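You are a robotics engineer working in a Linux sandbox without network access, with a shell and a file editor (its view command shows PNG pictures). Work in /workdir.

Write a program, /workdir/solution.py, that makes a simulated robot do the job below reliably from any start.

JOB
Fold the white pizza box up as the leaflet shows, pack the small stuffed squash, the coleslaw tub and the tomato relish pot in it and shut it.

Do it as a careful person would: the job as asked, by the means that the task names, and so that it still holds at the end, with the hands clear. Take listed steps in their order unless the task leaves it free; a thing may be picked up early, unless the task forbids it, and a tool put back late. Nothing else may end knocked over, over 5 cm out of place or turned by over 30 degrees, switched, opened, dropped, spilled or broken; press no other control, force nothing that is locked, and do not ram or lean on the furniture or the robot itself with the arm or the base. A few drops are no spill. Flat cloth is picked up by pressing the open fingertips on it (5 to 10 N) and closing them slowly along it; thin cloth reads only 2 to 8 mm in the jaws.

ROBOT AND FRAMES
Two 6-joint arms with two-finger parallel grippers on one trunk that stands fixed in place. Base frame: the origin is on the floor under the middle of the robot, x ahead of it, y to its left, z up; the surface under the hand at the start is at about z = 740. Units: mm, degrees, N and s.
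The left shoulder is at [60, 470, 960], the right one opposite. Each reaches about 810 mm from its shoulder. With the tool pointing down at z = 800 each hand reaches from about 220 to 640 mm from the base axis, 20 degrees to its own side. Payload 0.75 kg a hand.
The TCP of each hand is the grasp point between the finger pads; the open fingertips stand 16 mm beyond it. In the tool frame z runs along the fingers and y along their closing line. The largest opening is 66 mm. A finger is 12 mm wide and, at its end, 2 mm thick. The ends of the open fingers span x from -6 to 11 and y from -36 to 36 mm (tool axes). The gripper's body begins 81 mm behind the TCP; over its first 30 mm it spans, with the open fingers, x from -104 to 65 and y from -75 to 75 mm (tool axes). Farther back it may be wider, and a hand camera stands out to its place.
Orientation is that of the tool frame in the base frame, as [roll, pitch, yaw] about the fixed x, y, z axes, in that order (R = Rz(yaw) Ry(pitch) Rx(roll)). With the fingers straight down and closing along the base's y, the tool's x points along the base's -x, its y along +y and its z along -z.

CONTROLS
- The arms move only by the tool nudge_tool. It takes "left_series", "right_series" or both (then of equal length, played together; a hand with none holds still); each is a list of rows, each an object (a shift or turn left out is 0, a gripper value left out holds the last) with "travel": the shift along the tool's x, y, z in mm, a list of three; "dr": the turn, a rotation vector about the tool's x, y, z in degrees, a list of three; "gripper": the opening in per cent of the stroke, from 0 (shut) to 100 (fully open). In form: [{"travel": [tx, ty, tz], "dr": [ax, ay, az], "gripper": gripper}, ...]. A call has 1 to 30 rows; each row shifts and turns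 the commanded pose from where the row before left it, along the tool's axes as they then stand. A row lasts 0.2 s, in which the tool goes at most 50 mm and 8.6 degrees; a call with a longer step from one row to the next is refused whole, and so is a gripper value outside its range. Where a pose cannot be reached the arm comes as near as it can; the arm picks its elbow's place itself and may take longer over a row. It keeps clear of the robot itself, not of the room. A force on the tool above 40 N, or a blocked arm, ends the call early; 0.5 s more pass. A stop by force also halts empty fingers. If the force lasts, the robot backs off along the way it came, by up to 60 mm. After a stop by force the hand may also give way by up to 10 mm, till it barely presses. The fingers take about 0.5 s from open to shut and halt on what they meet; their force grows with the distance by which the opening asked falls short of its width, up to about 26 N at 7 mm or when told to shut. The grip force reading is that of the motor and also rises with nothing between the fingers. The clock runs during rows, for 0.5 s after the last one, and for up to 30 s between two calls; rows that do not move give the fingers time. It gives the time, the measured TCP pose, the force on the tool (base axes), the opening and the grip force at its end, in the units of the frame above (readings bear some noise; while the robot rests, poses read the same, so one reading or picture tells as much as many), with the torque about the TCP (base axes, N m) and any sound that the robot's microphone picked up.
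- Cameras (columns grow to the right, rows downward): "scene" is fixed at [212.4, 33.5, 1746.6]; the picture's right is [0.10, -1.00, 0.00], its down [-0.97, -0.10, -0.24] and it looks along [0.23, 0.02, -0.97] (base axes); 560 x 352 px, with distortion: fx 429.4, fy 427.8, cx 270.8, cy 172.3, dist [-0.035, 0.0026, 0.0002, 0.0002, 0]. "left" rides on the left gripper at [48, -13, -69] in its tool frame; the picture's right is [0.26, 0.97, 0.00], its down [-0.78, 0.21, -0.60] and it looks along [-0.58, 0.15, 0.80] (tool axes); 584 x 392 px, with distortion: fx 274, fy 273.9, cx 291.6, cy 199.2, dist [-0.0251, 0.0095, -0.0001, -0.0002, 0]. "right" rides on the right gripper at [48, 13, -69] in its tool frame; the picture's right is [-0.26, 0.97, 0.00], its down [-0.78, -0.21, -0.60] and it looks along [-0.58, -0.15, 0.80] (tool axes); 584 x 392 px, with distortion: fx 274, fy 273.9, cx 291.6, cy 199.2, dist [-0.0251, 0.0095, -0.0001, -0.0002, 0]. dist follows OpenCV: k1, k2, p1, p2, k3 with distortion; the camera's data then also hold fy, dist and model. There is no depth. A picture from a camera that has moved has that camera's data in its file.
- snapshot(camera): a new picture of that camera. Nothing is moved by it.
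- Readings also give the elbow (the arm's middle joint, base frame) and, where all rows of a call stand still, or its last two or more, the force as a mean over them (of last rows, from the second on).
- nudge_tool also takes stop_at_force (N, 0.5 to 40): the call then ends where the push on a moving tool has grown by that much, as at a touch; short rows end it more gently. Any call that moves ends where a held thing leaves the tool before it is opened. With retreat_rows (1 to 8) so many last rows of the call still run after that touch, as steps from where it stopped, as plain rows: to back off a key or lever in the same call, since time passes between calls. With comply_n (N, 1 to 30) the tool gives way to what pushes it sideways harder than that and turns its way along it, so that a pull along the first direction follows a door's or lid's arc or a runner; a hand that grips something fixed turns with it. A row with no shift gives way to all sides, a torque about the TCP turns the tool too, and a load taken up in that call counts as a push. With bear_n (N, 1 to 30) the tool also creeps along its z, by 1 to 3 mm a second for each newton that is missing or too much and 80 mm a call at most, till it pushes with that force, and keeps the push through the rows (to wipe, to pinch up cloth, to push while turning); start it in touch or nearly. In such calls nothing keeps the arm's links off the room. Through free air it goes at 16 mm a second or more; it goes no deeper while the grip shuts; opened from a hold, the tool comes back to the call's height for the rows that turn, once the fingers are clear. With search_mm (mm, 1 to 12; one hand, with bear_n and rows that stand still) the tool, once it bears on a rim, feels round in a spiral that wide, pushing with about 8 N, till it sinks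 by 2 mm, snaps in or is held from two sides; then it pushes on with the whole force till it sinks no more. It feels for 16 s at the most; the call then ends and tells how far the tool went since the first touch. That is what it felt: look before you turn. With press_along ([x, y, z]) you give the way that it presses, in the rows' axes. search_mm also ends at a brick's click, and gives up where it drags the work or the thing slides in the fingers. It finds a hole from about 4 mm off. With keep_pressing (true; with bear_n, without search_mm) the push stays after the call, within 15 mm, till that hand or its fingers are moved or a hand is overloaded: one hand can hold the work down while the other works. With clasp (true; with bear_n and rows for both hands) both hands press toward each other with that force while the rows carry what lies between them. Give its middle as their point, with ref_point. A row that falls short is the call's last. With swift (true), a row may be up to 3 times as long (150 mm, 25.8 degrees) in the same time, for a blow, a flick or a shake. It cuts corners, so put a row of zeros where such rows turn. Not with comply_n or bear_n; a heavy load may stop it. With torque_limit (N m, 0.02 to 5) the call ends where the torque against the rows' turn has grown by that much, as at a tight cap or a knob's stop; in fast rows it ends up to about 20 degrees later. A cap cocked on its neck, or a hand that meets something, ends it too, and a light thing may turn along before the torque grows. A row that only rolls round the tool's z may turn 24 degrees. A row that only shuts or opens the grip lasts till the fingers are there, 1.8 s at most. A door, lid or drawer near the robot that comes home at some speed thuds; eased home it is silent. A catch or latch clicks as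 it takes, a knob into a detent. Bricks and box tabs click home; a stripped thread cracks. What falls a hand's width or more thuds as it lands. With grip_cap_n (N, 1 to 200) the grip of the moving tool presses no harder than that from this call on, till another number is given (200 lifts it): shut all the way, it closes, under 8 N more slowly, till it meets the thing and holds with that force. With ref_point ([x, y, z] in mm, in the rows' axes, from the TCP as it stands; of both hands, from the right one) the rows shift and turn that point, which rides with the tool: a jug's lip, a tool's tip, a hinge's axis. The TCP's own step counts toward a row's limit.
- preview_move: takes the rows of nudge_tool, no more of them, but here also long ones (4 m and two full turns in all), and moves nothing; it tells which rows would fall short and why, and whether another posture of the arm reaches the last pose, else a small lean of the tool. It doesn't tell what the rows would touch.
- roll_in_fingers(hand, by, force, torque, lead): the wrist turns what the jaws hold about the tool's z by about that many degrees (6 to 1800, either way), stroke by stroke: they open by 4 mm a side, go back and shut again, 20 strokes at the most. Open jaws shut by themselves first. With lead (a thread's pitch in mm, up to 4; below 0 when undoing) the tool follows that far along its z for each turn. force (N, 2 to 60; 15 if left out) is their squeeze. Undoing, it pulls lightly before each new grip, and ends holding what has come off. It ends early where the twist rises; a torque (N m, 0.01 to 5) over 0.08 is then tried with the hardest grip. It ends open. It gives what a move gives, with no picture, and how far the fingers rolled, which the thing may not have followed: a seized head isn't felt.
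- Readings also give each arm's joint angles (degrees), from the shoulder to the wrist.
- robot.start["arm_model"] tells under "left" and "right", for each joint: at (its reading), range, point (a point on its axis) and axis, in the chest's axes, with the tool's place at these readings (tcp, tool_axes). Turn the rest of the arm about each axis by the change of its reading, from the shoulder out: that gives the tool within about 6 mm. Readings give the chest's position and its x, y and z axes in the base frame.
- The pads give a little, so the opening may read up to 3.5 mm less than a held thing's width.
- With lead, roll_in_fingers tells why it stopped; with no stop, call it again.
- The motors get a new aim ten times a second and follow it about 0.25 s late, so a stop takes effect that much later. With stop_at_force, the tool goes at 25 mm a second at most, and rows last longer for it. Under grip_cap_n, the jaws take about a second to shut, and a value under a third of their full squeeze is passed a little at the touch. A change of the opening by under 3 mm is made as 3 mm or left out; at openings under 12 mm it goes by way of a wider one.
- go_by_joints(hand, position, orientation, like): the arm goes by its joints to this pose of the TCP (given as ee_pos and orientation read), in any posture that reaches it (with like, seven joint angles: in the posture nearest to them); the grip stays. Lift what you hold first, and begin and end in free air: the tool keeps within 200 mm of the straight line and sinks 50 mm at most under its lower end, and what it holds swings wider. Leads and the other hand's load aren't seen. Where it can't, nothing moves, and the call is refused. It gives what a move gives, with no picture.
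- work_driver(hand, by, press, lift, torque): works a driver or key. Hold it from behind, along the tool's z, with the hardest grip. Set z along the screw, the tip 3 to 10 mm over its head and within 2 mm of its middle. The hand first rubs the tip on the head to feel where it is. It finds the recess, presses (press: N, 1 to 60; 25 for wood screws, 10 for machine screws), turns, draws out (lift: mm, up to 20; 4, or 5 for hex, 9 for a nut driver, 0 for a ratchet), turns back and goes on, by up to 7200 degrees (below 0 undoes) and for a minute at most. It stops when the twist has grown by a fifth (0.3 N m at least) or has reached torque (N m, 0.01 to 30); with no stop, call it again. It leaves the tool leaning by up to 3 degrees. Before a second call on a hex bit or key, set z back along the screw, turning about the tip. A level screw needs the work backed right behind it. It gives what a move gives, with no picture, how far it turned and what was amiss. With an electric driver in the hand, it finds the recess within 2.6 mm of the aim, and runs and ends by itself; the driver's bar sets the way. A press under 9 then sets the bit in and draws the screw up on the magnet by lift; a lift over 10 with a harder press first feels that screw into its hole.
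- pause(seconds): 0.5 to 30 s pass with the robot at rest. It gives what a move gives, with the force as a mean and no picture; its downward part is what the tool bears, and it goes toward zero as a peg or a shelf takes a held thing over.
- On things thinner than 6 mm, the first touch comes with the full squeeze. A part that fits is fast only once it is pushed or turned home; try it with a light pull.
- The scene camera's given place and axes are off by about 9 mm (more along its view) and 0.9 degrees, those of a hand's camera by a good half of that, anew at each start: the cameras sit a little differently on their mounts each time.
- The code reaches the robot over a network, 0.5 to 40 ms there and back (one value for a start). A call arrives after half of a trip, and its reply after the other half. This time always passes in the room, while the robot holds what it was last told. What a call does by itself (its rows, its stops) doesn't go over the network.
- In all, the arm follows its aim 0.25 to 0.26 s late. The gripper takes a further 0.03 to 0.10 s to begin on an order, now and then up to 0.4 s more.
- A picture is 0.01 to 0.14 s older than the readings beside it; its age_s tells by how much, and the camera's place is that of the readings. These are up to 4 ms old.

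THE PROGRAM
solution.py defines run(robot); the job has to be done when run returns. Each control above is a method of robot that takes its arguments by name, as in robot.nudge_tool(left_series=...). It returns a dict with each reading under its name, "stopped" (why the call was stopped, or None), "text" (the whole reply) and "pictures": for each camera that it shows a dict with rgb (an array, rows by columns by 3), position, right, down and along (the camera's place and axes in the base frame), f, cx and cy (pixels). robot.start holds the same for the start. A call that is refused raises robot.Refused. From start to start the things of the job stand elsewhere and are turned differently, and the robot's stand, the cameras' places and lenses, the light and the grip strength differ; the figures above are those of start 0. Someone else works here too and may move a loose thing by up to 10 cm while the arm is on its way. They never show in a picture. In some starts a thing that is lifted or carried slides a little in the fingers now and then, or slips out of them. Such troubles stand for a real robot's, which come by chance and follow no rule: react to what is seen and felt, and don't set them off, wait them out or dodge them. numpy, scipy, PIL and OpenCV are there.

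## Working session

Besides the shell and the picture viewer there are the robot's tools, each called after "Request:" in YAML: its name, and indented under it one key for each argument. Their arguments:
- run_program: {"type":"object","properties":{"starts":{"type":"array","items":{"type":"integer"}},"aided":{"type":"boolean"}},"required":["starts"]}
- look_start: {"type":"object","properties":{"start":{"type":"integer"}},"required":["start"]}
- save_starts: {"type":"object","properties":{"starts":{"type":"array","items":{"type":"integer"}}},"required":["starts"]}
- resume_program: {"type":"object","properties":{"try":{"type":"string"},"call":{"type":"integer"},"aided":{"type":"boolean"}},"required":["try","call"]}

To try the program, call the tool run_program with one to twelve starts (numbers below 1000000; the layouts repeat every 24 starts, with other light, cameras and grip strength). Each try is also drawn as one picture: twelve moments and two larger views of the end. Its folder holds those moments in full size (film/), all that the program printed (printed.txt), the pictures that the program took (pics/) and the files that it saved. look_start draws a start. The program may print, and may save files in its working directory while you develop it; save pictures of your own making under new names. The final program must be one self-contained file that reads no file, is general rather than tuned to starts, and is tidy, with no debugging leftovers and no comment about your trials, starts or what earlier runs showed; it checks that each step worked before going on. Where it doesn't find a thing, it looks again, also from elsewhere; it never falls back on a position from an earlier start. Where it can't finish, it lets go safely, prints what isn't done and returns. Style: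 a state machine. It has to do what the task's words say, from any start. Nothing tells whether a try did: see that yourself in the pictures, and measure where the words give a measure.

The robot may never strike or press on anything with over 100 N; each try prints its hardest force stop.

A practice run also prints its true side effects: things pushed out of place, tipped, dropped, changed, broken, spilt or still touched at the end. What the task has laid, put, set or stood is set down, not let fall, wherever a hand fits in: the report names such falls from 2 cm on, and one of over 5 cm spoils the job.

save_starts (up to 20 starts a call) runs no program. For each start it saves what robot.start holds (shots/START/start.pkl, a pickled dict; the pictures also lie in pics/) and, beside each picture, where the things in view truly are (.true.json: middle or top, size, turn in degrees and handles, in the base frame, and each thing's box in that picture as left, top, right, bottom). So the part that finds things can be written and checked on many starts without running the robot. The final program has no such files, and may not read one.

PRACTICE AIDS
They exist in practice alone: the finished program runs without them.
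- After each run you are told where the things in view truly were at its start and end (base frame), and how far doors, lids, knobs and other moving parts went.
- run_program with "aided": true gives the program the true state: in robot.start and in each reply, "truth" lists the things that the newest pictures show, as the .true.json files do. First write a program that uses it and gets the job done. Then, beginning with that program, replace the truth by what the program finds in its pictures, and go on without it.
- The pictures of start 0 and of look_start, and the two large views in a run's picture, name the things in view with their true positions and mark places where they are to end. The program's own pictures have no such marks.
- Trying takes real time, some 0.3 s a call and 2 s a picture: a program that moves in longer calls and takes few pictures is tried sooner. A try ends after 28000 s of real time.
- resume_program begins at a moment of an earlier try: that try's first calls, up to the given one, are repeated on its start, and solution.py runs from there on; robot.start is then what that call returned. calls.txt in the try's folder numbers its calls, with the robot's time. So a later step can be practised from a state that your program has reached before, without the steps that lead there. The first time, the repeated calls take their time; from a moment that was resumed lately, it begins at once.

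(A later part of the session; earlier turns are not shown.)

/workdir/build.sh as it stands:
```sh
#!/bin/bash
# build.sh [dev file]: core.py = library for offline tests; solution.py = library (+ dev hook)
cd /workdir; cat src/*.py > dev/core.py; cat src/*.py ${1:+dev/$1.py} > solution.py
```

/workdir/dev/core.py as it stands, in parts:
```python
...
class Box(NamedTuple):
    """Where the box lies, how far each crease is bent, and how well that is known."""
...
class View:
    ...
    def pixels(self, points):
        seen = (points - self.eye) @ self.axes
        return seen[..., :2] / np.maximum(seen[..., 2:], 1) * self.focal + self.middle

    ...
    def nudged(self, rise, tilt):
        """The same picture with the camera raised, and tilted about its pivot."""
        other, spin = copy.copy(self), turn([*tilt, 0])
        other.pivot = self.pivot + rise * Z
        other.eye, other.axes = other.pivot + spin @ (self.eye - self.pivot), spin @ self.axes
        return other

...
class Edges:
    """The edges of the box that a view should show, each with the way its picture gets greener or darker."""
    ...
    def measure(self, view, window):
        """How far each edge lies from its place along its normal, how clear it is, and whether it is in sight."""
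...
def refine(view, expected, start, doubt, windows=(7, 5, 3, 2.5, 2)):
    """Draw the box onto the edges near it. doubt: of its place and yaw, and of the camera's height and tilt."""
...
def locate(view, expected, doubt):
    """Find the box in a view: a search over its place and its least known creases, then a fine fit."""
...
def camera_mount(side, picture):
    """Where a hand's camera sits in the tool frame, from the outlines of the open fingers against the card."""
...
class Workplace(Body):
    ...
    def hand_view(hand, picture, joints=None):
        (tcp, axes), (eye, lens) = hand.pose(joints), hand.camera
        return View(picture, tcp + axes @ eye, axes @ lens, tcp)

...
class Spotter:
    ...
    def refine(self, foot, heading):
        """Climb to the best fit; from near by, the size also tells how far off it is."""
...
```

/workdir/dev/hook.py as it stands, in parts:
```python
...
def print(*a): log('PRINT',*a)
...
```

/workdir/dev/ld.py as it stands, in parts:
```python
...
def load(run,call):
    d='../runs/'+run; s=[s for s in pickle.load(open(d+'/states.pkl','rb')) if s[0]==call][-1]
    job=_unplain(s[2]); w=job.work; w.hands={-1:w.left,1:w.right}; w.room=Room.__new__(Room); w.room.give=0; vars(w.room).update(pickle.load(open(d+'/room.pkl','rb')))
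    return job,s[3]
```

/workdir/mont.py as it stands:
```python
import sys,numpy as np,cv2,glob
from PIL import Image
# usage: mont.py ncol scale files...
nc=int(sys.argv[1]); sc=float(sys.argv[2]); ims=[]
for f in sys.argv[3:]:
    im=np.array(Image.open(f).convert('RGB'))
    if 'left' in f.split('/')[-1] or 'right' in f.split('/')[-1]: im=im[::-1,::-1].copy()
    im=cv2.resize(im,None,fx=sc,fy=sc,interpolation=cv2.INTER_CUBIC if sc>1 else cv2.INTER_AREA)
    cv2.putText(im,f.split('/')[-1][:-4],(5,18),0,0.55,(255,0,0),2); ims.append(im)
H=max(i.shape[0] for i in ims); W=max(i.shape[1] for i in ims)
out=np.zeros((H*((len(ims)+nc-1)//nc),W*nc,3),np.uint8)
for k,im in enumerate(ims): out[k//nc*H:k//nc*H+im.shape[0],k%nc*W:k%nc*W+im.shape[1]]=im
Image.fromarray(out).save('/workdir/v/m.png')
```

```bash
cd /workdir && sed -n 548,578p runs/112_start127/out.txt | cut -c1-250; ls runs/112_start127/pics | grep left.png | tr '\n' ' ' | cut -c1-400; sed -n 1,235p src/d_see.py
```

```text
   496 bend:1596<carry_out r e [-1.3 -1.8 -0.0] tip [-71.4 -210.9 2.8] F [-2.7 -0.9 20.1] op 57.1/9 box 450,-6 -5
   497 bend:1600<carry_out r e [-1.4 -1.6 0.2] tip [-71.0 -210.8 3.2] F [-4.5 -3.0 20.9] op 53.5/8 nw=44 box 450,-6 -5
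   498 bend:1603<carry_out r e [-0.5 -1.7 0.2] tip [-70.4 -210.9 3.4] F [-4.0 -1.7 23.7] op 47.3/5 nw=70 box 450,-6 -5
   499 bend:1603<carry_out r e [-1.4 -2.4 -1.3] tip [-76.7 -211.6 3.6] F [-5.3 -1.2 24.6] op 36.4/0 nw=91 box 450,-5 -4
   501 straighten:1631<carry_out r e [-4.9 -2.2 0.4] tip [-79.2 -210.2 2.9] F [1.6 3.9 6.5] op 65.8/0 nw=48 box 451,-6 -4
   502 withdraw:1356<carry_out r e [0.4 -0.9 2.3] tip [-69.7 -209.2 90.2] F [-0.2 0.4 -3.1] op 66.1/0 box 451,-6 -4
  LOOK 102 right 60 0.72 blur 0.9 moved [-0.7 -0.1] 0.7 err [4.0 -2.1] 0.1 rise 0.4 [-0.3 -0.2] iw 91(98)~1.7 nw 48(48)~0.9 1.4s
== bend_flaps call 503 t 808 cpu 37 angles ns=89 fs=90 nfe=89 ffe=89 nbe=93 fbe=97 fw=91 wt=81 iw=91 nw=48 fwg=50 fl=101
== raise_lid call 503 t 808 cpu 37 angles ns=89 fs=90 nfe=89 ffe=89 nbe=93 fbe=97 fw=91 wt=81 iw=91 nw=48 fwg=50 fl=101
 CARRY Slide [-102.1 -40.0 28.0] [454.9 -8.3] -4 -> [442.9 -88.3] -4
   504 travel:438<approach r e [1.2 -0.6 1.3] tip [-96.8 -42.9 89.3] F [-2.5 -5.6 0.4] op 66.1/0 box 451,-6 -4
  LOOK 103 right 51 0.80 blur 1.5 moved [-0.3 -0.4] -0.0 err [3.7 -2.5] 0.1 rise 0.6 [-0.0 -0.0] iw 93(98)~1.4 0.1s
   506 home_in:416<carry r e [0.4 -2.0 -2.1] tip [-98.0 -44.7 59.9] F [0.5 1.0 0.7] op 24.1/0 box 451,-6 -4
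   507 carry:1101<g r e [0.7 -0.5 1.5] tip [-97.6 -43.1 29.5] F [0.6 -0.1 1.2] op 24.1/0 box 451,-6 -4
   508 carry:1102<g r e [1.2 -0.0 0.9] tip [-98.1 -42.8 29.0] F [0.3 -0.7 7.0] op 2.0/27 box 452,-6 -4
   509 carry:1104<g r e [-0.3 2.8 0.1] tip [-97.5 -43.6 29.1] F [2.4 3.9 -0.4] op 2.0/28 box 438,-80 -3
   510 withdraw:1356<carry r e [0.4 0.2 -0.3] tip [-97.1 -45.3 87.7] F [-0.4 0.6 -2.6] op 65.8/0 box 438,-81 -3
  LOOK 104 right 52 0.79 blur 1.2 moved [-1.2 4.8] 0.9 err [4.1 -2.3] -0.0 rise 0.3 [-0.0 0.0] iw 93(98)~1.3 0.1s
 STEP RaiseLid {'wing': -1, 'finger': 1} margin 52 at [442.0 -83.5] -3 cpu 1.0
   512 park:444<enlist r e [0.5 3.3 -0.5] tip [-83.3 -460.6 249.5] F [2.8 -0.4 -0.7] op 65.8/0 box 438,-81 -3
   513 travel:438<calibrate l e [-2.4 2.0 -4.9] tip [-92.6 99.3 125.1] F [-2.5 3.4 0.8] op 66.1/0 box 438,-81 -3
   515 travel:438<calibrate l e [-0.4 0.4 -5.3] tip [-14.6 137.4 134.6] F [3.8 -3.5 -1.5] op 66.1/0 box 438,-81 -3
   517 travel:438<calibrate l e [2.2 1.8 -0.2] tip [-70.2 74.7 99.7] F [-3.5 3.5 0.4] op 66.1/0 box 438,-81 -3
   519 travel:438<calibrate l e [-0.6 -0.8 -4.8] tip [-152.0 35.9 135.2] F [3.1 -6.0 -0.8] op 66.1/0 box 438,-81 -3
   521 travel:438<calibrate l e [-3.2 -0.1 -1.7] tip [-100.5 49.3 98.2] F [-2.5 6.1 -0.1] op 66.1/0 box 438,-81 -3
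   523 travel:438<calibrate l e [0.3 -1.3 -1.5] tip [-119.3 136.2 178.5] F [3.8 -4.2 -0.6] op 66.1/0 box 438,-81 -3
PRINT raise lid: the left camera does not show the box well enough
   525 let_go:455<run l e [1.2 -1.3 6.8] tip [-118.4 135.9 286.8] F [-3.5 4.8 -2.9] op 66.1/0 box 438,-81 -3
== raise_lid call 525 t 849 cpu 43 angles ns=89 fs=90 nfe=89 ffe=89 nbe=92 fbe=96 fw=90 wt=82 iw=93 nw=48 fwg=50 fl=101
 STEP RaiseLid {'wing': -1, 'finger': 1} margin 52 at [442.0 -83.5] -3 cpu 0.0
   526 travel:438<calibrate l e [-0.1 2.9 2.6] tip [-90.4 100.0 132.6] F [-0.3 -1.0 1.3] op 66.1/0 box 438,-81 -3
000_left.png 565_left.png 567_left.png 569_left.png 571_left.png 573_left.png 575_left.png 578_left.png 580_left.png 582_left.png 584_left.png 586_left.png 588_left.png 592_left.png 594_left.png 596_left.png 598_left.png 600_left.png 602_left.png 605_left.png 607_left.png 609_left.png 611_left.png 613_left.png 615_left.png 618_left.png 621_left.png 623_left.png 625_left.png 627_left.png 629_left.p


# ---------------------------------------------------------------- seeing the box

class View:
    """A picture freed of distortion, with its camera's place in the room."""

    DIRECTIONS = 16

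    def __init__(self, picture, eye, axes, pivot):
        self.eye, self.axes, self.pivot = eye, axes, pivot
        self.focal, self.middle = vec(picture["f"], picture["fy"]), vec(picture["cx"], picture["cy"])
        lens = np.array([[picture["f"], 0, picture["cx"]], [0, picture["fy"], picture["cy"]], [0, 0, 1]])
        self.rgb = cv2.undistort(np.asarray(picture["rgb"], np.uint8), lens, vec(*picture["dist"]))
        self.size = vec(*self.rgb.shape[1::-1])
        smooth = cv2.GaussianBlur(self.rgb.astype("f4"), (0, 0), .8)
        self.colour = smooth * (200 / np.percentile(smooth.reshape(-1, 3)[::7], 97, axis=0)).astype("f4")
        red, green, blue = cv2.split(self.colour)
        self.green = (green - red) / (green + red + 20) / .08
        shade = -np.log(blue + 15) / .3
        self.channels = shade, self.green, np.maximum(self.green, -.3) + .6 * shade
        self.dark = np.maximum(red, green) < 66
        self.covered = cv2.morphologyEx(self.dark.astype("f4"), cv2.MORPH_OPEN, np.ones((8, 8), "u1"))
        self.hidden = cv2.dilate(self.covered, np.ones((9, 9), "u1"))
        for mask in (self.covered, self.hidden):
            mask[:3] = mask[-3:] = mask[:, :3] = mask[:, -3:] = 1
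        self._votes = {}

    def pixels(self, points):
        seen = (points - self.eye) @ self.axes
        return seen[..., :2] / np.maximum(seen[..., 2:], 1) * self.focal + self.middle

    def rays(self, pixels):
        flat = (pixels - self.middle) / self.focal
        return unit(np.concatenate([flat, np.ones_like(flat[..., :1])], -1)) @ self.axes.T

    def on_level(self, pixels, height):
        rays = self.rays(pixels)
        return self.eye + rays * (height - self.eye[2]) / np.minimum(rays[..., 2:], -1e-3)

    def nudged(self, rise, tilt):
        """The same picture with the camera raised, and tilted about its pivot."""
        other, spin = copy.copy(self), turn([*tilt, 0])
        other.pivot = self.pivot + rise * Z
        other.eye, other.axes = other.pivot + spin @ (self.eye - self.pivot), spin @ self.axes
        return other

    def carried(self, seen, known):
        """The same picture with the camera moved so that the box, as it was seen, lies where it is known to."""
        other = copy.copy(self)
        other.eye, other.pivot = known.at(*seen.local(self.eye)), known.at(*seen.local(self.pivot))
        other.axes = known.axes @ seen.axes.T @ self.axes
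        return other

    @staticmethod
    def sample(image, pixels):
        parts = np.array_split(pixels.astype("f4").reshape(1, -1, 2), pixels.size // 60000 + 1, axis=1)
        values = [cv2.remap(image, part, None, cv2.INTER_LINEAR, borderMode=cv2.BORDER_REPLICATE) for part in parts if part.size]
        return np.hstack(values or [[]]).reshape(pixels.shape[:-1])

    def votes(self, slack):
        """Half-size maps of how well an edge of each kind and direction, or a face, fits within some pixels."""
        if slack not in self._votes:
            disc = cv2.getStructuringElement(cv2.MORPH_ELLIPSE, (slack | 1, slack | 1))
            clear, maps = 1 - self.hidden[::2, ::2], []
            for channel in self.channels:
                dx, dy = (cv2.Sobel(cv2.pyrDown(channel), cv2.CV_32F, *d, scale=.25) for d in ((1, 0), (0, 1)))
                for angle in np.arange(self.DIRECTIONS) * 360 / self.DIRECTIONS:
                    c, s = float(cosd(angle)), float(sind(angle))
                    step = np.clip(2.2 * (c * dx + s * dy - 1.4 * np.abs(c * dy - s * dx)) - .2, 0, 1) * clear
                    maps.append((cv2.blur(cv2.dilate(step, disc), (3, 3)) - .35) * clear)
            maps.append(-cv2.erode((self.green[::2, ::2] > .6) * clear, disc))
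            self._votes[slack] = np.array(maps, "f4")
        return self._votes[slack]


class Edges:
    """The edges of the box that a view should show, each with the way its picture gets greener or darker."""

    def __init__(self, view, box):
        self.frames = origins, axes = box.frames()
        inward = np.array([panel.out for panel in PANELS]) * np.tan(np.radians(np.clip(box.angles, 0, 130) / 2))[:, None]
        flat = SHEET.points - CARD / 2 * inward[SHEET.valley]
        points = origins[SHEET.panel] + np.einsum("nij,nj->ni", axes[SHEET.panel], flat)
        pixels = view.pixels(points)
        index = np.flatnonzero(np.all((pixels > -40) & (pixels < view.size + 40), 1)
                               & ((points - view.eye) @ view.axes[:, 2] > 40))
        points, pixels = points[index], pixels[index]
        along = view.pixels(points + np.einsum("nij,nj->ni", axes[SHEET.panel[index]], SHEET.tangents[index])) - pixels
        normals = unit(along[:, ::-1] * [1, -1] + 1e-9)
        distance = norm(points - view.eye)
        aside = normals * np.maximum(.7 * view.focal[0] / distance, .6)[:, None]
        reach, shade = SHEET.shades(self.frames, view.eye, view.rays(np.concatenate([pixels + aside, pixels - aside])))
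        reach, shade = reach.reshape(2, -1), shade.reshape(2, -1)
        rim = reach.max(0) > 1e8
        step = np.where(rim, np.sign(reach[0] - reach[1]), shade[0] - shade[1])
        slot = index >= SHEET.first_slot
        step[slot] = -1
        keep = (np.abs(reach.min(0) - distance) < 5) & (np.abs(step) > .15) & ~(slot & rim)
        bright = np.where(step > 0, shade[1], shade[0]) < .1
        self.points, self.panel, self.channel = points[keep], SHEET.panel[index][keep], (rim * (1 + bright))[keep]
        self.normals = (normals * np.sign(step)[:, None])[keep]
        self.weights = (np.minimum(norm(along), 1) * np.where(rim, 1, np.minimum(.8 * np.abs(step), .6)))[keep]

    def measure(self, view, window):
        """How far each edge lies from its place along its normal, how clear it is, and whether it is in sight."""
        pixels = view.pixels(self.points)
        steps = np.arange(-window - 2, window + 2.1, .5)
        line = pixels[:, None] + steps[:, None] * self.normals[:, None]
        along = self.normals[:, None, ::-1] * [1.5, -1.5]
        profile = np.choose(self.channel[:, None], [sum(view.sample(channel, line + k * along) for k in (-1, 0, 1)) / 3
                                                    for channel in view.channels])
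        clear = view.sample(view.hidden, line)[:, 3:-3] < .5
        rise, steps = (profile[:, 6:] - profile[:, :-6]) * clear, steps[3:-3]
        before, peak, after = rise[:, :-2], rise[:, 1:-1], rise[:, 2:]
        worth = (peak >= before) * (peak > after) * (before != 0) * (after != 0) * np.clip(2.5 * peak - .3, 0, 1)
        each, best = np.arange(len(pixels)), np.argmax(worth * np.exp(-(steps[1:-1] / window) ** 2), 1)
        a, b, c = before[each, best], peak[each, best], after[each, best]
        offsets = steps[1:-1][best] + .25 * np.clip((a - c) / np.minimum(a - 2 * b + c, -1e-6), -1, 1)
        return offsets, worth[each, best], clear[:, len(steps) // 2]

    def slopes(self, view, pivot):
        """Pixels along the normals for each mm or degree of the box's place, the camera's error and the creases."""
        seen = (self.points - view.eye) @ view.axes
        scaled = self.normals * view.focal / seen[:, 2:]
        pull = np.column_stack([scaled, -(scaled * seen[:, :2]).sum(1) / seen[:, 2]]) @ view.axes.T
        origins, axes = self.frames
        creases = origins + np.einsum("kij,kj->ki", axes, [panel.crease for panel in PANELS])
        hinges = np.einsum("kij,kj->ki", axes, np.cross([panel.out for panel in PANELS], Z))
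        bends = (np.cross(self.points[:, None] - creases, pull[:, None]) * hinges).sum(2) * CARRIED[self.panel]
        turns = np.column_stack([np.cross(self.points - pivot, pull)[:, 2],
                                 -np.cross(self.points - view.pivot, pull)[:, :2], bends])
        return np.column_stack([pull * [1, 1, -1], np.radians(turns)])


class Fit(NamedTuple):
    """The box and the corrected view that explain a picture."""
    box: Box
    view: View
    score: float
    share: float  # of the edges in sight, those that were found
    blur: float  # how unsure the box's place is under the view's pivot
    found: np.ndarray  # for each panel, the found and the missed edges
    missed: np.ndarray

    def good(self):
        return self.share > .62 and self.score > 12


def refine(view, expected, start, doubt, windows=(7, 5, 3, 2.5, 2)):
    """Draw the box onto the edges near it. doubt: of its place and yaw, and of the camera's height and tilt."""
    place, yaw, rise, tilt = doubt
    spread = np.concatenate([[place, place, rise, yaw, tilt, tilt], expected.doubts])
    pivot = vec(*view.pivot[:2], TABLE)
    change = np.concatenate([(start.at(*expected.local(pivot)) - pivot)[:2], [0, start.yaw - expected.yaw, 0, 0],
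                             start.angles - expected.angles])

    def state():
        box = expected.moved(change[:2], change[3], pivot)._replace(angles=expected.angles + change[6:])
        return box, view.nudged(change[2], change[4:6])

    for window in windows:
        box, seen = state()
        edges = Edges(seen, box)
        if len(edges.points) < 5:
            return Fit(box, seen, -np.inf, 0, np.inf, *np.zeros((2, len(PANELS))))
        offsets, worth, in_sight = edges.measure(seen, window)
        slopes, step = edges.slopes(seen, pivot + vec(*change[:2], 0)), np.zeros(len(change))
        for scale in (.7 * window, .45 * window, .3 * window):
            weights = edges.weights * worth / (1 + ((offsets - slopes @ step) / scale) ** 2) ** 2 / .8 ** 2
            normal = slopes.T @ (slopes * weights[:, None]) + np.diag(spread ** -2.)
            step = np.linalg.solve(normal, slopes.T @ (weights * offsets) - change / spread ** 2)
        change = change + step
    box, seen = state()
    left = np.sqrt(np.diag(np.linalg.inv(normal)))
    hits = worth / (1 + ((offsets - slopes @ step) / 1.3) ** 4)
    found, missed = (np.bincount(edges.panel, edges.weights * in_sight * w, len(PANELS)) for w in (hits, 1 - hits))
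    score = found.sum() - .5 * missed.sum() - np.log1p((change / spread) ** 2 / 2).sum()
    return Fit(box._replace(doubts=left[6:]), seen, score, found.sum() / (found.sum() + missed.sum() + 1),
               norm(left[:2]), found, missed)


def search(view, box, reach, spin, pitch):
    """The best place for a box of this shape within some mm and degrees, tried pitch mm apart, and its score."""
    edges = Edges(view, box)
    spots = edges.frames[0][SHEET.spot_panel] + np.einsum("nij,nj->ni", edges.frames[1][SHEET.spot_panel], SHEET.spots)
    if len(edges.points) < 5:
        return -np.inf, box
    pivot = np.average(edges.points, 0, edges.weights)
    votes = view.votes(int(np.clip(pitch * view.focal[0] / norm(pivot - view.eye) * .8, 2, 15)))
    heading = np.round(atand(*edges.normals.T[::-1]) * View.DIRECTIONS / 360).astype(int) % View.DIRECTIONS
    layers = np.concatenate([heading + View.DIRECTIONS * edges.channel, np.full(len(spots), len(votes) - 1)])
    weights = np.concatenate([edges.weights, np.ones(len(spots))]).astype("f4")
    points = np.concatenate([edges.points, spots])
    steps = pitch * np.arange(-int(reach / pitch), int(reach / pitch) + 1)
    shifts = np.array([(x, y, 0) for x in steps for y in steps if np.hypot(x, y) <= reach + pitch / 2])
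    moves, results = (shifts @ view.axes).astype("f4")[:, None], []
    for angle in pitch / 2 * np.arange(-int(2 * spin / pitch), int(2 * spin / pitch) + 1):
        seen = ((pivot + (points - pivot) @ about(2, angle).T - view.eye) @ view.axes).astype("f4")
        depth = np.maximum(seen[:, 2] + moves[..., 2], 1)
        column, row = (np.clip((seen[:, k] + moves[..., k]) / depth * float(view.focal[k] / 2) + float(view.middle[k] / 2 + .5),
                               0, votes.shape[2 - k] - 1).astype("i4") for k in (0, 1))
        scores = votes[layers, row, column] @ weights
        results.append((scores.max(), box.moved(shifts[scores.argmax()], angle, pivot)))
    return max(results, key=lambda result: result[0])


def locate(view, expected, doubt):
    """Find the box in a view: a search over its place and its least known creases, then a fine fit."""
    place, yaw = doubt[:2]
    unsure = [panel for panel in np.argsort(-expected.doubts) if expected.doubts[panel] > 3]

    def bendings(box, panel, pitch):
        reach = int(2.2 * expected.doubts[panel] / pitch)
        angles = expected.angles[panel] + pitch * np.arange(-reach, reach + 1)
        return [box.bent(panel, angle, expected.doubts[panel]) for angle in angles if angle > min(expected.angles[panel], 0) - pitch]

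    def ranked(results):
        return [box for _, box in sorted(results, key=lambda result: -result[0])]

    pitch = float(np.clip(place / 2.5, 3, 10))
    shapes = bendings(expected, unsure[0], 10) if unsure else [expected]
    turns = 12 * np.arange(-int(yaw / 6), int(yaw / 6) + 1)
    starts = ranked(search(view, shape.moved(NOWHERE, angle), 2.5 * place, min(2.5 * yaw, 7 if len(turns) > 1 else 15), pitch)
                    for shape in shapes for angle in turns)
    fits = []
    for box in starts[:3]:
        if pitch > 5:
            box = search(view, box, pitch, pitch / 2, 3)[1]
        for panel in sorted(unsure):
            box = ranked(search(view, shape, 0, 0, 4) for shape in bendings(box, panel, 5))[0]
        fits.append(refine(view, expected, box, doubt))
    return max(fits, key=lambda fit: fit.score)
```

```bash
cd /workdir && python3 mont.py 3 0.75 runs/112_start127/pics/{565,567,569,571,573,575}_left.png; sed -n 80,140p dev/hook.py | cut -c1-330; cat dev/ld.py | head -40; cat res.py
```

```text
    log(' STEP',type(st).__name__,{k:(_S[v.panel] if k=='crease' else v) for k,v in vars(st).items() if k in('crease','finger','corner','middle','x','pick','place','wing')},'margin %.0f'%st.margin(s,Places.of(s.box))[0],'at',s.box.centre[:2],'%.0f'%s.box.yaw,'cpu %.1f'%(time.process_time()-t0)); return st
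Workplace.choose=_choose
for _c in (Drag,Slide):
    def _wrap(f):
        def g(s,work,path): log(' CARRY',type(s).__name__,s.way.point,work.box.centre[:2],'%.0f'%work.box.yaw,'->',path[-1].centre[:2],'%.0f'%path[-1].yaw); return f(s,work,path)
        return g
    _c.carry=_wrap(_c.carry)
def _state(name,f):
    def g(s):
        log('== %s call %d t %.0f cpu %.0f'%(name,D.calls,D.t,time.process_time()),'angles',' '.join('%s=%.0f'%(_S[i],a) for i,a in enumerate(s.work.box.angles) if a>3))
        w=s.work; r,room=w.robot,w.room; w.robot=w.room=None
        if room is not None and not getattr(D,'room',0): D.room=1; pickle.dump(vars(room),open('room.pkl','wb'))
        D.states.append((D.calls,name,_plain(s),D.ang.copy())); w.robot,w.room=r,room; pickle.dump(D.states,open('states.pkl','wb'))
        if name==D.stop or D.calls>D.limit: return 'done'
        return f(s)
    return g
def _plain(o):
    if isinstance(o,(Job,Workplace,Hand)): return ('obj',type(o).__name__,{k:_plain(v) for k,v in vars(o).items() if k!='hands'})
    if isinstance(o,tuple) and hasattr(o,'_fields'): return ('nt',type(o).__name__,[_plain(v) for v in o])
    if isinstance(o,dict): return ('dict','',[(_plain(k),_plain(v)) for k,v in o.items()])
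    return copy.deepcopy(o)
def _unplain(o):
    if isinstance(o,tuple) and len(o)==3 and isinstance(o[0],str):
        if o[0]=='dict': return {_unplain(k):_unplain(v) for k,v in o[2]}
        c=globals()[o[1]]
        if o[0]=='nt': return c(*map(_unplain,o[2]))
        x=c.__new__(c); vars(x).update({k:_unplain(v) for k,v in o[2].items()}); return x
    if isinstance(o,dict): return {k:_unplain(v) for k,v in o.items()}
    return o
for _n,_f in list(vars(Job).items()):
    if callable(_f) and _f.__code__.co_argcount==1 and not _n.startswith('_') and _n not in ('locked',): setattr(Job,_n,_state(_n,_f))
RESUME=None
def run(robot):
    _truth(robot.start)
    try:
        if RESUME:
            import base64
            (D.calls,name,st,D.ang),room=min(pickle.loads(zlib.decompress(base64.b64decode(RESUME))),key=lambda r:norm(_unplain(r[0][2]).work.right.reading[0]-robot.start['right_ee_pos'])); D.limit=D.calls+D.more; old=_unplain(st); job=Job(robot); w=old.work
            w.robot=robot; w.hands={-1:w.left,1:w.right}; w.room=Room.__new__(Room); w.room.give=0; vars(w.room).update(room)
            for k,v in vars(job.work).items(): vars(w).setdefault(k,v)
            job.work=w; job.run(name)
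        else: Job(robot).run()
    except Exception: log(traceback.format_exc())
    log('END call %d t %.0f cpu %.0f'%(D.calls,D.t,time.process_time()),' '.join('%s=%.0f'%(_S[i],a) for i,a in enumerate(D.ang) if a>3))
# ld.load('101_start8',607) -> job
from core import *
import pickle, core
np.set_printoptions(precision=1,suppress=True,linewidth=200)
def _unplain(o):
    if isinstance(o,tuple) and len(o)==3 and isinstance(o[0],str):
        if o[0]=='dict': return {_unplain(k):_unplain(v) for k,v in o[2]}
        c=vars(core)[o[1]]
        if o[0]=='nt': return c(*map(_unplain,o[2]))
        x=c.__new__(c); vars(x).update({k:_unplain(v) for k,v in o[2].items()}); return x
    if isinstance(o,dict): return {k:_unplain(v) for k,v in o.items()}
    return o
def load(run,call):
    d='../runs/'+run; s=[s for s in pickle.load(open(d+'/states.pkl','rb')) if s[0]==call][-1]
    job=_unplain(s[2]); w=job.work; w.hands={-1:w.left,1:w.right}; w.room=Room.__new__(Room); w.room.give=0; vars(w.room).update(pickle.load(open(d+'/room.pkl','rb')))
    return job,s[3]
# res.py RUN_startK:CALL ... [stop=state] [x=devfile]: solution.py that resumes the states saved at those calls
import sys,pickle,zlib,base64,subprocess,glob
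opt=dict(a.split('=') for a in sys.argv[1:] if '=' in a); out=[]
for a in sys.argv[1:]:
    if '=' in a: continue
    r,c=a.split(':'); d='runs/'+r; S=[s for s in pickle.load(open(d+'/states.pkl','rb')) if s[0]==int(c)]
    if 'state' in opt: S[-1]=(S[-1][0],opt['state'],*S[-1][2:])
    out.append((S[-1],pickle.load(open(d+'/room.pkl','rb')))); print(d,S[-1][:2])
subprocess.run(['./build.sh','hook'])
open('solution.py','a').write('RESUME=%r\n'%base64.b64encode(zlib.compress(pickle.dumps(out)))+('D.stop=%r\n'%opt['stop'] if 'stop' in opt else '')+'D.more=%s\n'%opt.get('limit',120)+(open('dev/%s.py'%opt['x']).read() if 'x' in opt else ''))
```

View /workdir/v/m.png

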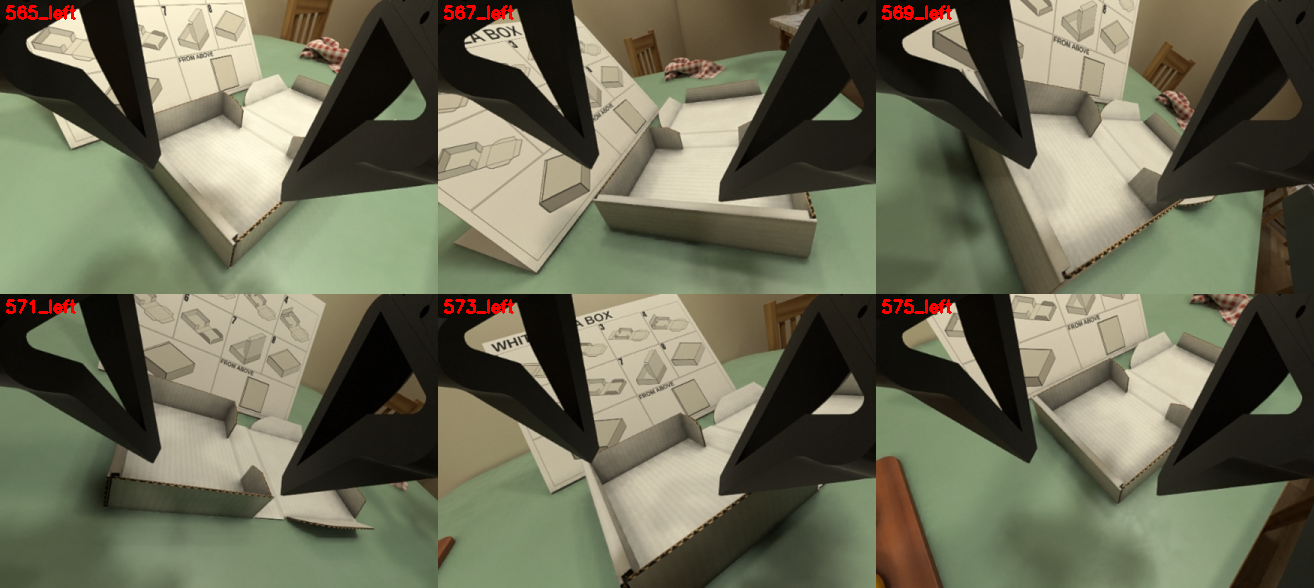

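```bash
cd /workdir && ./build.sh && sed -n '/^class Hand/,/^class Body/p' src/b_arm.py; grep -n "^51[3579] \|^52[13] " runs/112_start127/joints.txt | cut -c1-260; cat runs/112_start127/pics/565_left.json
```

```text
class Hand:
    """One arm: its readings, its calibration and the rows that take it along waypoints."""

    def __init__(self, name, reading):
        self.name = name
        self.side = 1 if name == "right" else -1
        self.camera = nominal_mount(self.side)
        self.offsets, self.shift = np.zeros(6), NOWHERE
        self.calibrated = False
        self.amends, self.twist = NOWHERE, np.eye(3)  # what the last picture or touch adds to the calibration
        self.caution = 0  # reach that is given up after moves have fallen short
        self.read(reading)
        self.restart()

    def read(self, reading):
        self.reading = (vec(*reading[self.name + "_ee_pos"]),
                        Rotation.from_euler("xyz", reading[self.name + "_orientation"], degrees=True).as_matrix())
        self.opening, self.squeeze = reading[self.name + "_opening"], reading[self.name + "_gripper_force"]
        self.force = vec(*reading[self.name + "_contact_force"])
        self.joints = inverse(self.side, *self.reading)

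    def restart(self):
        """After a stop the robot takes the measured pose as its command."""
        self.aim = Aim(self.joints, self.reading, self.opening, self.opening)
        self.bias, self.bias_known = np.zeros(6), np.zeros(6, bool)

    def pose(self, joints=None):
        tcp, axes = forward(self.side, (self.joints if joints is None else joints) + self.offsets)
        return tcp + self.shift + self.amends, self.twist @ axes

    def solve(self, tcp, axes):
        return inverse(self.side, tcp - self.shift - self.amends, self.twist.T @ axes) - self.offsets

    def spare(self, tcps, axes):
        """About how many mm the joints have to spare along a row of poses, or along each of many rows."""
        q = self.solve(tcps, axes)
        read_tcps, read_axes = forward(self.side, q)
        spare = np.minimum(np.minimum(q - JOINT_LOW, JOINT_HIGH - q) * [3, 6, 1.7, 2, 2, 2],
                           off_platform(read_tcps[..., None, :] + HULL @ np.swapaxes(read_axes, -1, -2)).min(-1)[..., None] - 2)
        wrist = q[..., 4] * np.exp(1j * np.radians(q[..., 3]))  # it must not pass through straight between two poses
        bend = np.abs(wrist[..., :-1, None] + np.diff(wrist)[..., None] * [.25, .5, .75]).min((-2, -1), initial=90)
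        flips = np.abs(np.diff(q, axis=-2)).max((-2, -1), initial=0) > 150
        return np.minimum(spare.min((-2, -1)), 4 * (bend - JOINT_LOW[4])) - self.caution - 500 * flips

    def within_reach(self, way):
        """The waypoint, drawn toward the shoulder as far as the arm's length demands."""
        inward = unit((SHOULDER[self.side] - way.point) * [1, 1, 0])
        nearer = (way.shifted(inward * by) for by in range(0, 150, 6))
        return next((near for near in nearer if self.solve(near.tcp(), near.axes)[2] > JOINT_LOW[2] + 2), way)

    def raised(self, by):
        """The hand has turned out to be so much higher than was thought."""
        self.amends = self.amends + Z * by

    def tip(self, finger=0, joints=None):
        tcp, axes = self.pose(joints)
        return tcp + axes @ fingertip(finger, self.opening)

    def here(self):
        """The present aim as a waypoint."""
        tcp, axes = self.pose(self.aim.joints)
        return Way(tcp + axes @ fingertip(0, self.aim.width), axes, self.aim.width,
                   grip=self.aim.grip if self.aim.grip < self.aim.width - 3 else None)

    def calibrate(self, sightings, box, known):
        """Fit the joints' offsets to pairs of joint readings and fits of a box that lay still. Returns that box.

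        Unless its place is known, it is taken to lie where the readings put it on average.
        """
        relative = [(fit.box.local(fit.view.pivot), fit.box.axes.T @ fit.view.axes @ self.camera[1].T, 1 / max(fit.blur, 1.5))
                    for _, fit in sightings]
        read = np.mean([forward(self.side, joints)[0] for joints, _ in sightings], 0)

        def misfit(x):
            there, poses = box.moved(x[9:11], x[11]), [forward(self.side, joints + x[:6]) for joints, _ in sightings]
            errors = [weight * np.append(there.at(*tcp) - pose[0] - x[6:9], 3 * rotvec(there.axes @ axes @ pose[1].T))
                      for (tcp, axes, weight), pose in zip(relative, poses)]
            away = np.mean([tcp for tcp, _ in poses], 0) + x[6:9] - read
            return np.concatenate([*errors, x[:6] / [1.5, 3, 3, 3, 3, 4], x[6:9] / 20, x[9:] * [1, 1, 4] if known else away[:2]])

        result = least_squares(misfit, np.zeros(12), loss="soft_l1", f_scale=1.5)
        if np.sqrt(np.mean(result.fun[:6 * len(sightings)] ** 2)) > 2.5:
            raise Setback(f"the {self.name} camera's pictures disagree")
        self.offsets, self.shift, self.calibrated = result.x[:6], result.x[6:9], True
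        self.amends, self.twist = NOWHERE, np.eye(3)
        return box.moved(result.x[9:11], result.x[11])

    def learn_bias(self, gain=.6):
        """At rest in free air, what the joints lag by beyond their play is added to later commands."""
        if norm(self.force) < 9:
            lag, taken_up = inverse(self.side, *self.aim.sent) - self.joints - self.bias, np.abs(self.aim.play) > .95 * BACKLASH
            play = np.where(taken_up, self.aim.play, np.clip(lag, -BACKLASH, BACKLASH))
            self.bias = self.bias + np.where(self.bias_known, gain, 1) * (lag - play)
            self.bias_known = self.bias_known | taken_up
            self.shed_creep()

    def shed_creep(self):
        """To keep up a push, the robot shifts its command in height. That shift holds in any posture, unlike the joints' lag."""
        tcp, axes = forward(self.side, self.joints + self.bias)
        crept = Z * (tcp - self.reading[0])[2]
        self.bias = inverse(self.side, tcp - crept, axes) - self.joints
        self.aim = self.aim._replace(sent=(self.aim.sent[0] - crept, self.aim.sent[1]))

    def close_in(self):
        """Have the next row drive the joints through their play to the aim."""
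        self.learn_bias(1)
        short = self.aim.joints - self.joints
        self.aim = self.aim._replace(play=np.where(np.abs(short) > BACKLASH / 6 + .03, np.sign(short) * BACKLASH, self.aim.play))

    def settle(self, push):
        """Take the pose that the hand has got to as its aim, and what it was told beyond that as this push."""
        self.aim = self.aim._replace(joints=self.joints, width=self.opening, push=push, sag=sag(self.side, self.joints, push))
        self.bias = inverse(self.side, *self.aim.sent) - self.joints - self.aim.play - self.aim.sag

    def rows(self, ways, step, swing):
        """Rows for the waypoints, each with the aim that holds after it."""
        aim, due, rows = self.aim, self.aim.grip, []
        for way in ways:
            start, (tcp, axes) = aim, self.pose(aim.joints)
            spin, point = rotvec(axes.T @ way.axes), tcp + axes @ fingertip(way.finger, aim.width)
            loaded = np.any(way.push) or np.any(aim.push)
            count = max(norm(way.tcp() - tcp) / step, norm(spin) / swing, norm(way.push - aim.push) / 7,
                        abs(way.width - aim.width) / (11 if loaded else OPEN), 1)
            count = int(np.ceil(count - 1e-6))
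            for u in np.arange(1, count + 1) / count:
                target = Way(point + u * (way.point - point), axes @ turn(spin * u),
                             start.width + u * (way.width - start.width), way.finger,
                             (1 - u) * start.push + u * way.push)
                row, aim = self._row(aim, target)
                aim = self._with_grip(row, aim, due if way.grip is None else way.grip, 3)
                due = target.width if way.grip is None else way.grip
                rows.append((row, aim))
        row = {"travel": [0, 0, 0]}
        aim = self._with_grip(row, aim, due, 2)
        return rows + [(row, aim)] * ("gripper" in row)

    def _row(self, aim, way):
        """One row, with the joints' play and sag under the push added to the command."""
        q = self.solve(way.tcp(), way.axes)
        beyond = np.maximum(JOINT_LOW - q, q - JOINT_HIGH)
        if np.any((beyond > 0) & (beyond > np.maximum(JOINT_LOW - aim.joints, aim.joints - JOINT_HIGH) + .2)):
            raise Setback(f"the {self.name} arm does not reach there")
        give = sag(self.side, q, way.push) if np.any(way.push) else np.zeros(6)
        play = np.clip(aim.play + 1.5 * (q - aim.joints), -BACKLASH, BACKLASH)
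        play = np.clip(play + 1.5 * (give - aim.sag), -BACKLASH, BACKLASH)
        tcp, axes = forward(self.side, q + give + play + self.bias)
        sent_tcp, sent_axes = aim.sent
        travel, spin = sent_axes.T @ (tcp - sent_tcp), rotvec(sent_axes.T @ axes)
        excess = max(1, norm(spin) / 8.5, norm(travel) / 49)
        travel, spin = travel / excess, spin / excess
        sent = sent_tcp + sent_axes @ travel, sent_axes @ turn(spin)
        return {"travel": travel.tolist(), "dr": spin.tolist()}, Aim(q, sent, way.width, aim.grip, play, give, way.push)

    @staticmethod
    def _with_grip(row, aim, opening, least):
        opening = OPEN if opening > OPEN - 3.5 else max(opening, 0)
        if abs(opening - aim.grip) < least:
            return aim
        row["gripper"] = float(100 * opening / OPEN)
        return aim._replace(grip=opening)


class Body:
394:513 -1 1 1 56.897 30.654 80.732 0.000 53.614 -0.000 57.234 31.618 80.425 -0.308 52.915 0.531 57.149 30.850 81.276 -0.575 53.575 0.195 0.140 0.660 -0.400 -0.100 -0.200 0.150 0.000 0.000 0.000 0.000 0.000 0.000 -2.300 3.500 0.800 travel:438<calibrate
395:515 -1 1 1 49.336 26.529 89.387 -4.484 36.292 -38.164 49.242 26.353 89.809 -4.274 35.067 -37.981 49.372 27.238 88.992 -4.580 36.910 -37.621 -0.140 -0.660 0.400 -0.100 -0.200 -0.150 0.000 0.000 0.000 0.000 0.000 0.000 3.600 -3.700 -1.500 travel:438<calibrat
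396:517 -1 1 1 47.087 36.168 83.683 39.894 44.486 -29.427 46.972 36.812 83.504 40.291 43.376 -29.173 47.048 36.106 83.553 38.711 44.359 -28.015 -0.140 0.660 -0.400 0.100 0.200 0.150 0.000 0.000 0.000 0.000 0.000 0.000 -3.300 3.700 0.400 travel:438<calibrate
397:519 -1 1 1 64.458 26.529 89.387 4.484 36.292 38.164 64.646 26.141 90.293 5.453 34.405 37.495 64.516 27.040 89.512 4.688 35.746 38.074 0.140 -0.660 0.400 -0.100 -0.200 0.150 0.000 0.000 0.000 0.000 0.000 0.000 2.800 -6.200 -0.800 travel:438<calibrate
398:521 -1 1 1 71.935 43.487 69.865 -38.407 60.959 41.914 72.088 43.892 69.788 -37.445 60.059 41.071 71.944 43.437 69.871 -37.164 61.016 40.458 0.140 0.660 -0.400 -0.100 0.200 0.150 0.000 0.000 0.000 0.000 0.000 0.000 -2.200 6.200 -0.100 travel:438<calibrate
399:523 -1 1 1 56.897 28.465 73.175 -0.000 78.359 -0.000 56.765 27.636 74.041 0.417 77.226 -0.271 57.080 28.709 73.062 -0.307 78.129 0.043 -0.140 -0.660 0.400 0.100 0.200 -0.150 0.000 0.000 0.000 0.000 0.000 0.000 3.600 -4.400 -0.600 travel:438<calibrate
{"position": [304.7, 69.4, 934.7], "right": [0.6775, 0.7336, -0.0539], "down": [0.4958, -0.4011, 0.7702], "along": [0.5434, -0.5485, -0.6355], "f": 274.0, "cx": 291.6, "cy": 199.2, "fy": 273.9, "dist": [-0.0251, 0.0095, -0.0001, -0.0002, 0], "model": "radial", "age_s": 0.044}
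```

```bash
cd /workdir/dev && cat > cl.py <<'EOF'
# cl.py RUN_startK...: replay the left hand's calibration
import sys,glob,json,os
from ld import *
from PIL import Image
def pic(f):
    d=json.load(open(f[:-4]+'.json')); d['rgb']=np.array(Image.open(f).convert('RGB')); return d
def case(run,k=0):
    d='../runs/'+run
    rows=[l.split() for l in open(d+'/joints.txt') if l.split()[1]=='-1' and 'calibrate' in l.split()[-1]]
    calls=sorted({int(r[0]) for r in rows}); last={int(r[0]):np.array(r[16:22],float) for r in rows}
    calls=[c for c in calls if c+1 not in calls]
    files=[f for f in sorted(glob.glob(d+'/pics/*_left.png'),key=lambda f:int(os.path.basename(f).split('_')[0])) if '000_' not in f]
    S=pickle.load(open(d+'/shots.pkl','rb')); nxt=[s for s in S if s['call']>calls[0]]
    states=pickle.load(open(d+'/states.pkl','rb')); job,_=load(run,[s[0] for s in states if s[0]<calls[0]][-1]); w=job.work
    if nxt and nxt[0]['call']<calls[0]+20: w.box=Box(*nxt[0]['box'])
    else: w.box=load(run,[s[0] for s in states if s[0]>calls[0]][0])[0].work.box
    truth=[s for s in S if s['call']<calls[0]][-1]['truth']
    return w,[(last[c],pic(f)) for c,f in list(zip(calls,files))[6*k:6*k+6]],truth and Box(*truth)
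def draw(fit):
    im=fit.view.rgb.copy(); e=Edges(fit.view,fit.box); off,worth,ins=e.measure(fit.view,2); hit=worth/(1+(off/1.3)**4)
    for p,h,i in zip(fit.view.pixels(e.points),hit,ins):
        if i: cv2.circle(im,tuple(np.int32(p)),1,(0,255,0) if h>.5 else (255,0,0),-1)
    return im
if __name__=='__main__':
  for run in sys.argv[1:]:
    w,shots,truth=case(run); hand=w.left; ims=[]
    agreed,hand.camera=max((camera_mount(-1,p) for _,p in shots),key=lambda r:r[0]); o=[]
    for joints,picture in shots:
        view=w.hand_view(hand,picture,joints); expected=w.box._replace(doubts=np.minimum(w.box.doubts,1.5))
        fit=max((locate(view.nudged(0,tilt),expected,(16,3,6,3)) for tilt in itertools.product((-4,0,4),repeat=2)),key=lambda f:f.score)
        fit=refine(fit.view,fit.box._replace(angles=expected.angles,doubts=expected.doubts/2),fit.box,(30,10,30,10),(4,3,2))
        o.append('%.0f/%.2f'%(fit.score,fit.share)); ims.append(draw(fit))
    print(run,'%.2f'%agreed,w.box.centre[:2],'%.0f'%w.box.yaw,*o,flush=True)
    if len(ims)==6: Image.fromarray(np.vstack([np.hstack(ims[:3]),np.hstack(ims[3:])])).save('../v/cl.png')
EOF
python3 cl.py 112_start127; grep -h "CAL left" ../runs/1{08,12}_start*/out.txt | cut -c1-130; nproc
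```

```text
112_start127 1.00 [442.  -83.5] -3 49/0.58 77/0.74 44/0.58 75/0.63 40/0.57 63/0.61
  CAL left ['73 0.67 0.7', '87 0.76 0.7', '71 0.71 0.6', '83 0.68 1.0', '87 0.66 1.0'] [43.4 -8.3 -69.6]
  CAL left ['76 0.73 0.8', '97 0.83 0.7', '83 0.78 0.8', '87 0.77 1.7', '111 0.76 1.0', '97 0.84 1.6'] [40.4 -13.3 -59.6]
  CAL left ['76 0.69 0.7', '97 0.81 0.7', '75 0.74 0.9', '64 0.68 1.7', '99 0.73 1.0', '91 0.84 1.7'] [44.6 -12.7 -68.9]
  CAL left ['72 0.74 0.8', '91 0.83 0.7', '71 0.79 1.6', '63 0.75 2.2', '98 0.76 1.1', '88 0.83 1.6'] [49.1 -10.6 -68.0]
  CAL left ['70 0.83 0.8', '68 0.64 0.8', '75 0.74 0.8', '93 0.68 0.5', '119 0.71 0.7', '67 0.68 1.3'] [43.0 -12.9 -60.6]
  CAL left ['89 0.74 0.6', '92 0.82 0.8', '100 0.72 0.5', '107 0.73 0.8', '106 0.85 0.8', '98 0.75 1.0'] [49.0 -17.9 -71.2]
  CAL left ['68 0.67 0.7', '97 0.79 0.7', '77 0.76 0.6', '95 0.70 0.6', '55 0.70 2.1', '94 0.72 0.9'] [57.4 -8.8 -76.6]
  CAL left ['78 0.70 0.6', '113 0.84 0.6', '74 0.74 0.7', '94 0.82 1.1', '101 0.81 0.8', '128 0.76 0.9'] [40.6 -11.2 -68.5]
  CAL left ['84 0.72 0.7', '84 0.76 1.1', '70 0.72 0.9', '108 0.75 0.9', '98 0.81 1.1'] [43.8 -9.1 -66.8]
  CAL left ['57 0.67 0.9', '82 0.81 0.9', '74 0.80 0.8', '73 0.76 1.1', '61 0.69 1.4'] [57.7 -19.9 -76.0]
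  CAL left ['78 0.84 1.3', '71 0.72 0.8', '73 0.74 1.1', '80 0.64 0.5', '80 0.70 1.0', '91 0.77 1.0'] [46.0 -10.6 -78.5]
  CAL left ['65 0.66 0.8', '78 0.78 0.9', '72 0.68 0.6', '93 0.77 1.0', '90 0.82 0.9', '86 0.70 1.1'] [51.5 -14.8 -79.3]
  CAL left ['90 0.71 0.6', '95 0.82 0.7', '82 0.70 0.4', '115 0.83 0.9', '107 0.72 0.9'] [46.4 -14.7 -65.8]
  CAL left ['59 0.65 1.0', '83 0.78 1.0', '74 0.78 1.0', '83 0.76 1.1', '70 0.77 0.9', '86 0.72 1.1'] [45.4 -16.4 -76.5]
  CAL left ['89 0.85 1.5', '91 0.86 0.8', '89 0.78 0.9', '71 0.70 1.0', '97 0.76 0.7', '101 0.80 0.9'] [45.8 -11.3 -71.2]
  CAL left ['67 0.65 1.0', '82 0.70 0.8', '84 0.66 0.7', '97 0.78 0.9'] [44.3 -8.0 -68.8]
  CAL left ['91 0.92 0.9', '72 0.70 0.8', '86 0.81 0.8', '80 0.73 0.6', '96 0.77 0.9', '49 0.62 1.1'] [45.0 -9.8 -76.4]
  CAL left ['74 0.71 0.9', '102 0.81 0.8', '79 0.79 0.9', '66 0.68 1.9', '89 0.72 1.3', '94 0.85 1.5'] [47.5 -11.9 -70.0]
  CAL left ['74 0.69 0.8', '82 0.76 0.9', '65 0.66 0.7', '105 0.71 0.8', '57 0.66 1.9', '95 0.69 1.2'] [44.4 -9.3 -60.3]
  CAL left ['62 0.68 0.9', '78 0.80 1.0', '72 0.79 1.0', '66 0.63 1.2', '68 0.68 1.2'] [44.1 -20.7 -73.4]
  CAL left ['70 0.69 0.7', '89 0.78 0.8', '74 0.79 0.8', '52 0.67 1.7', '87 0.69 1.0', '84 0.79 2.4'] [43.6 -15.8 -68.6]
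  CAL left ['96 0.77 1.1', '89 0.77 1.6', '58 0.73 1.7', '70 0.72 0.8'] [49.7 -12.8 -70.3]
  CAL left ['85 0.72 0.7', '96 0.82 0.7', '67 0.70 0.6', '100 0.80 0.9', '57 0.66 0.9', '97 0.73 1.0'] [45.4 -16.4 -64.8]
2
```

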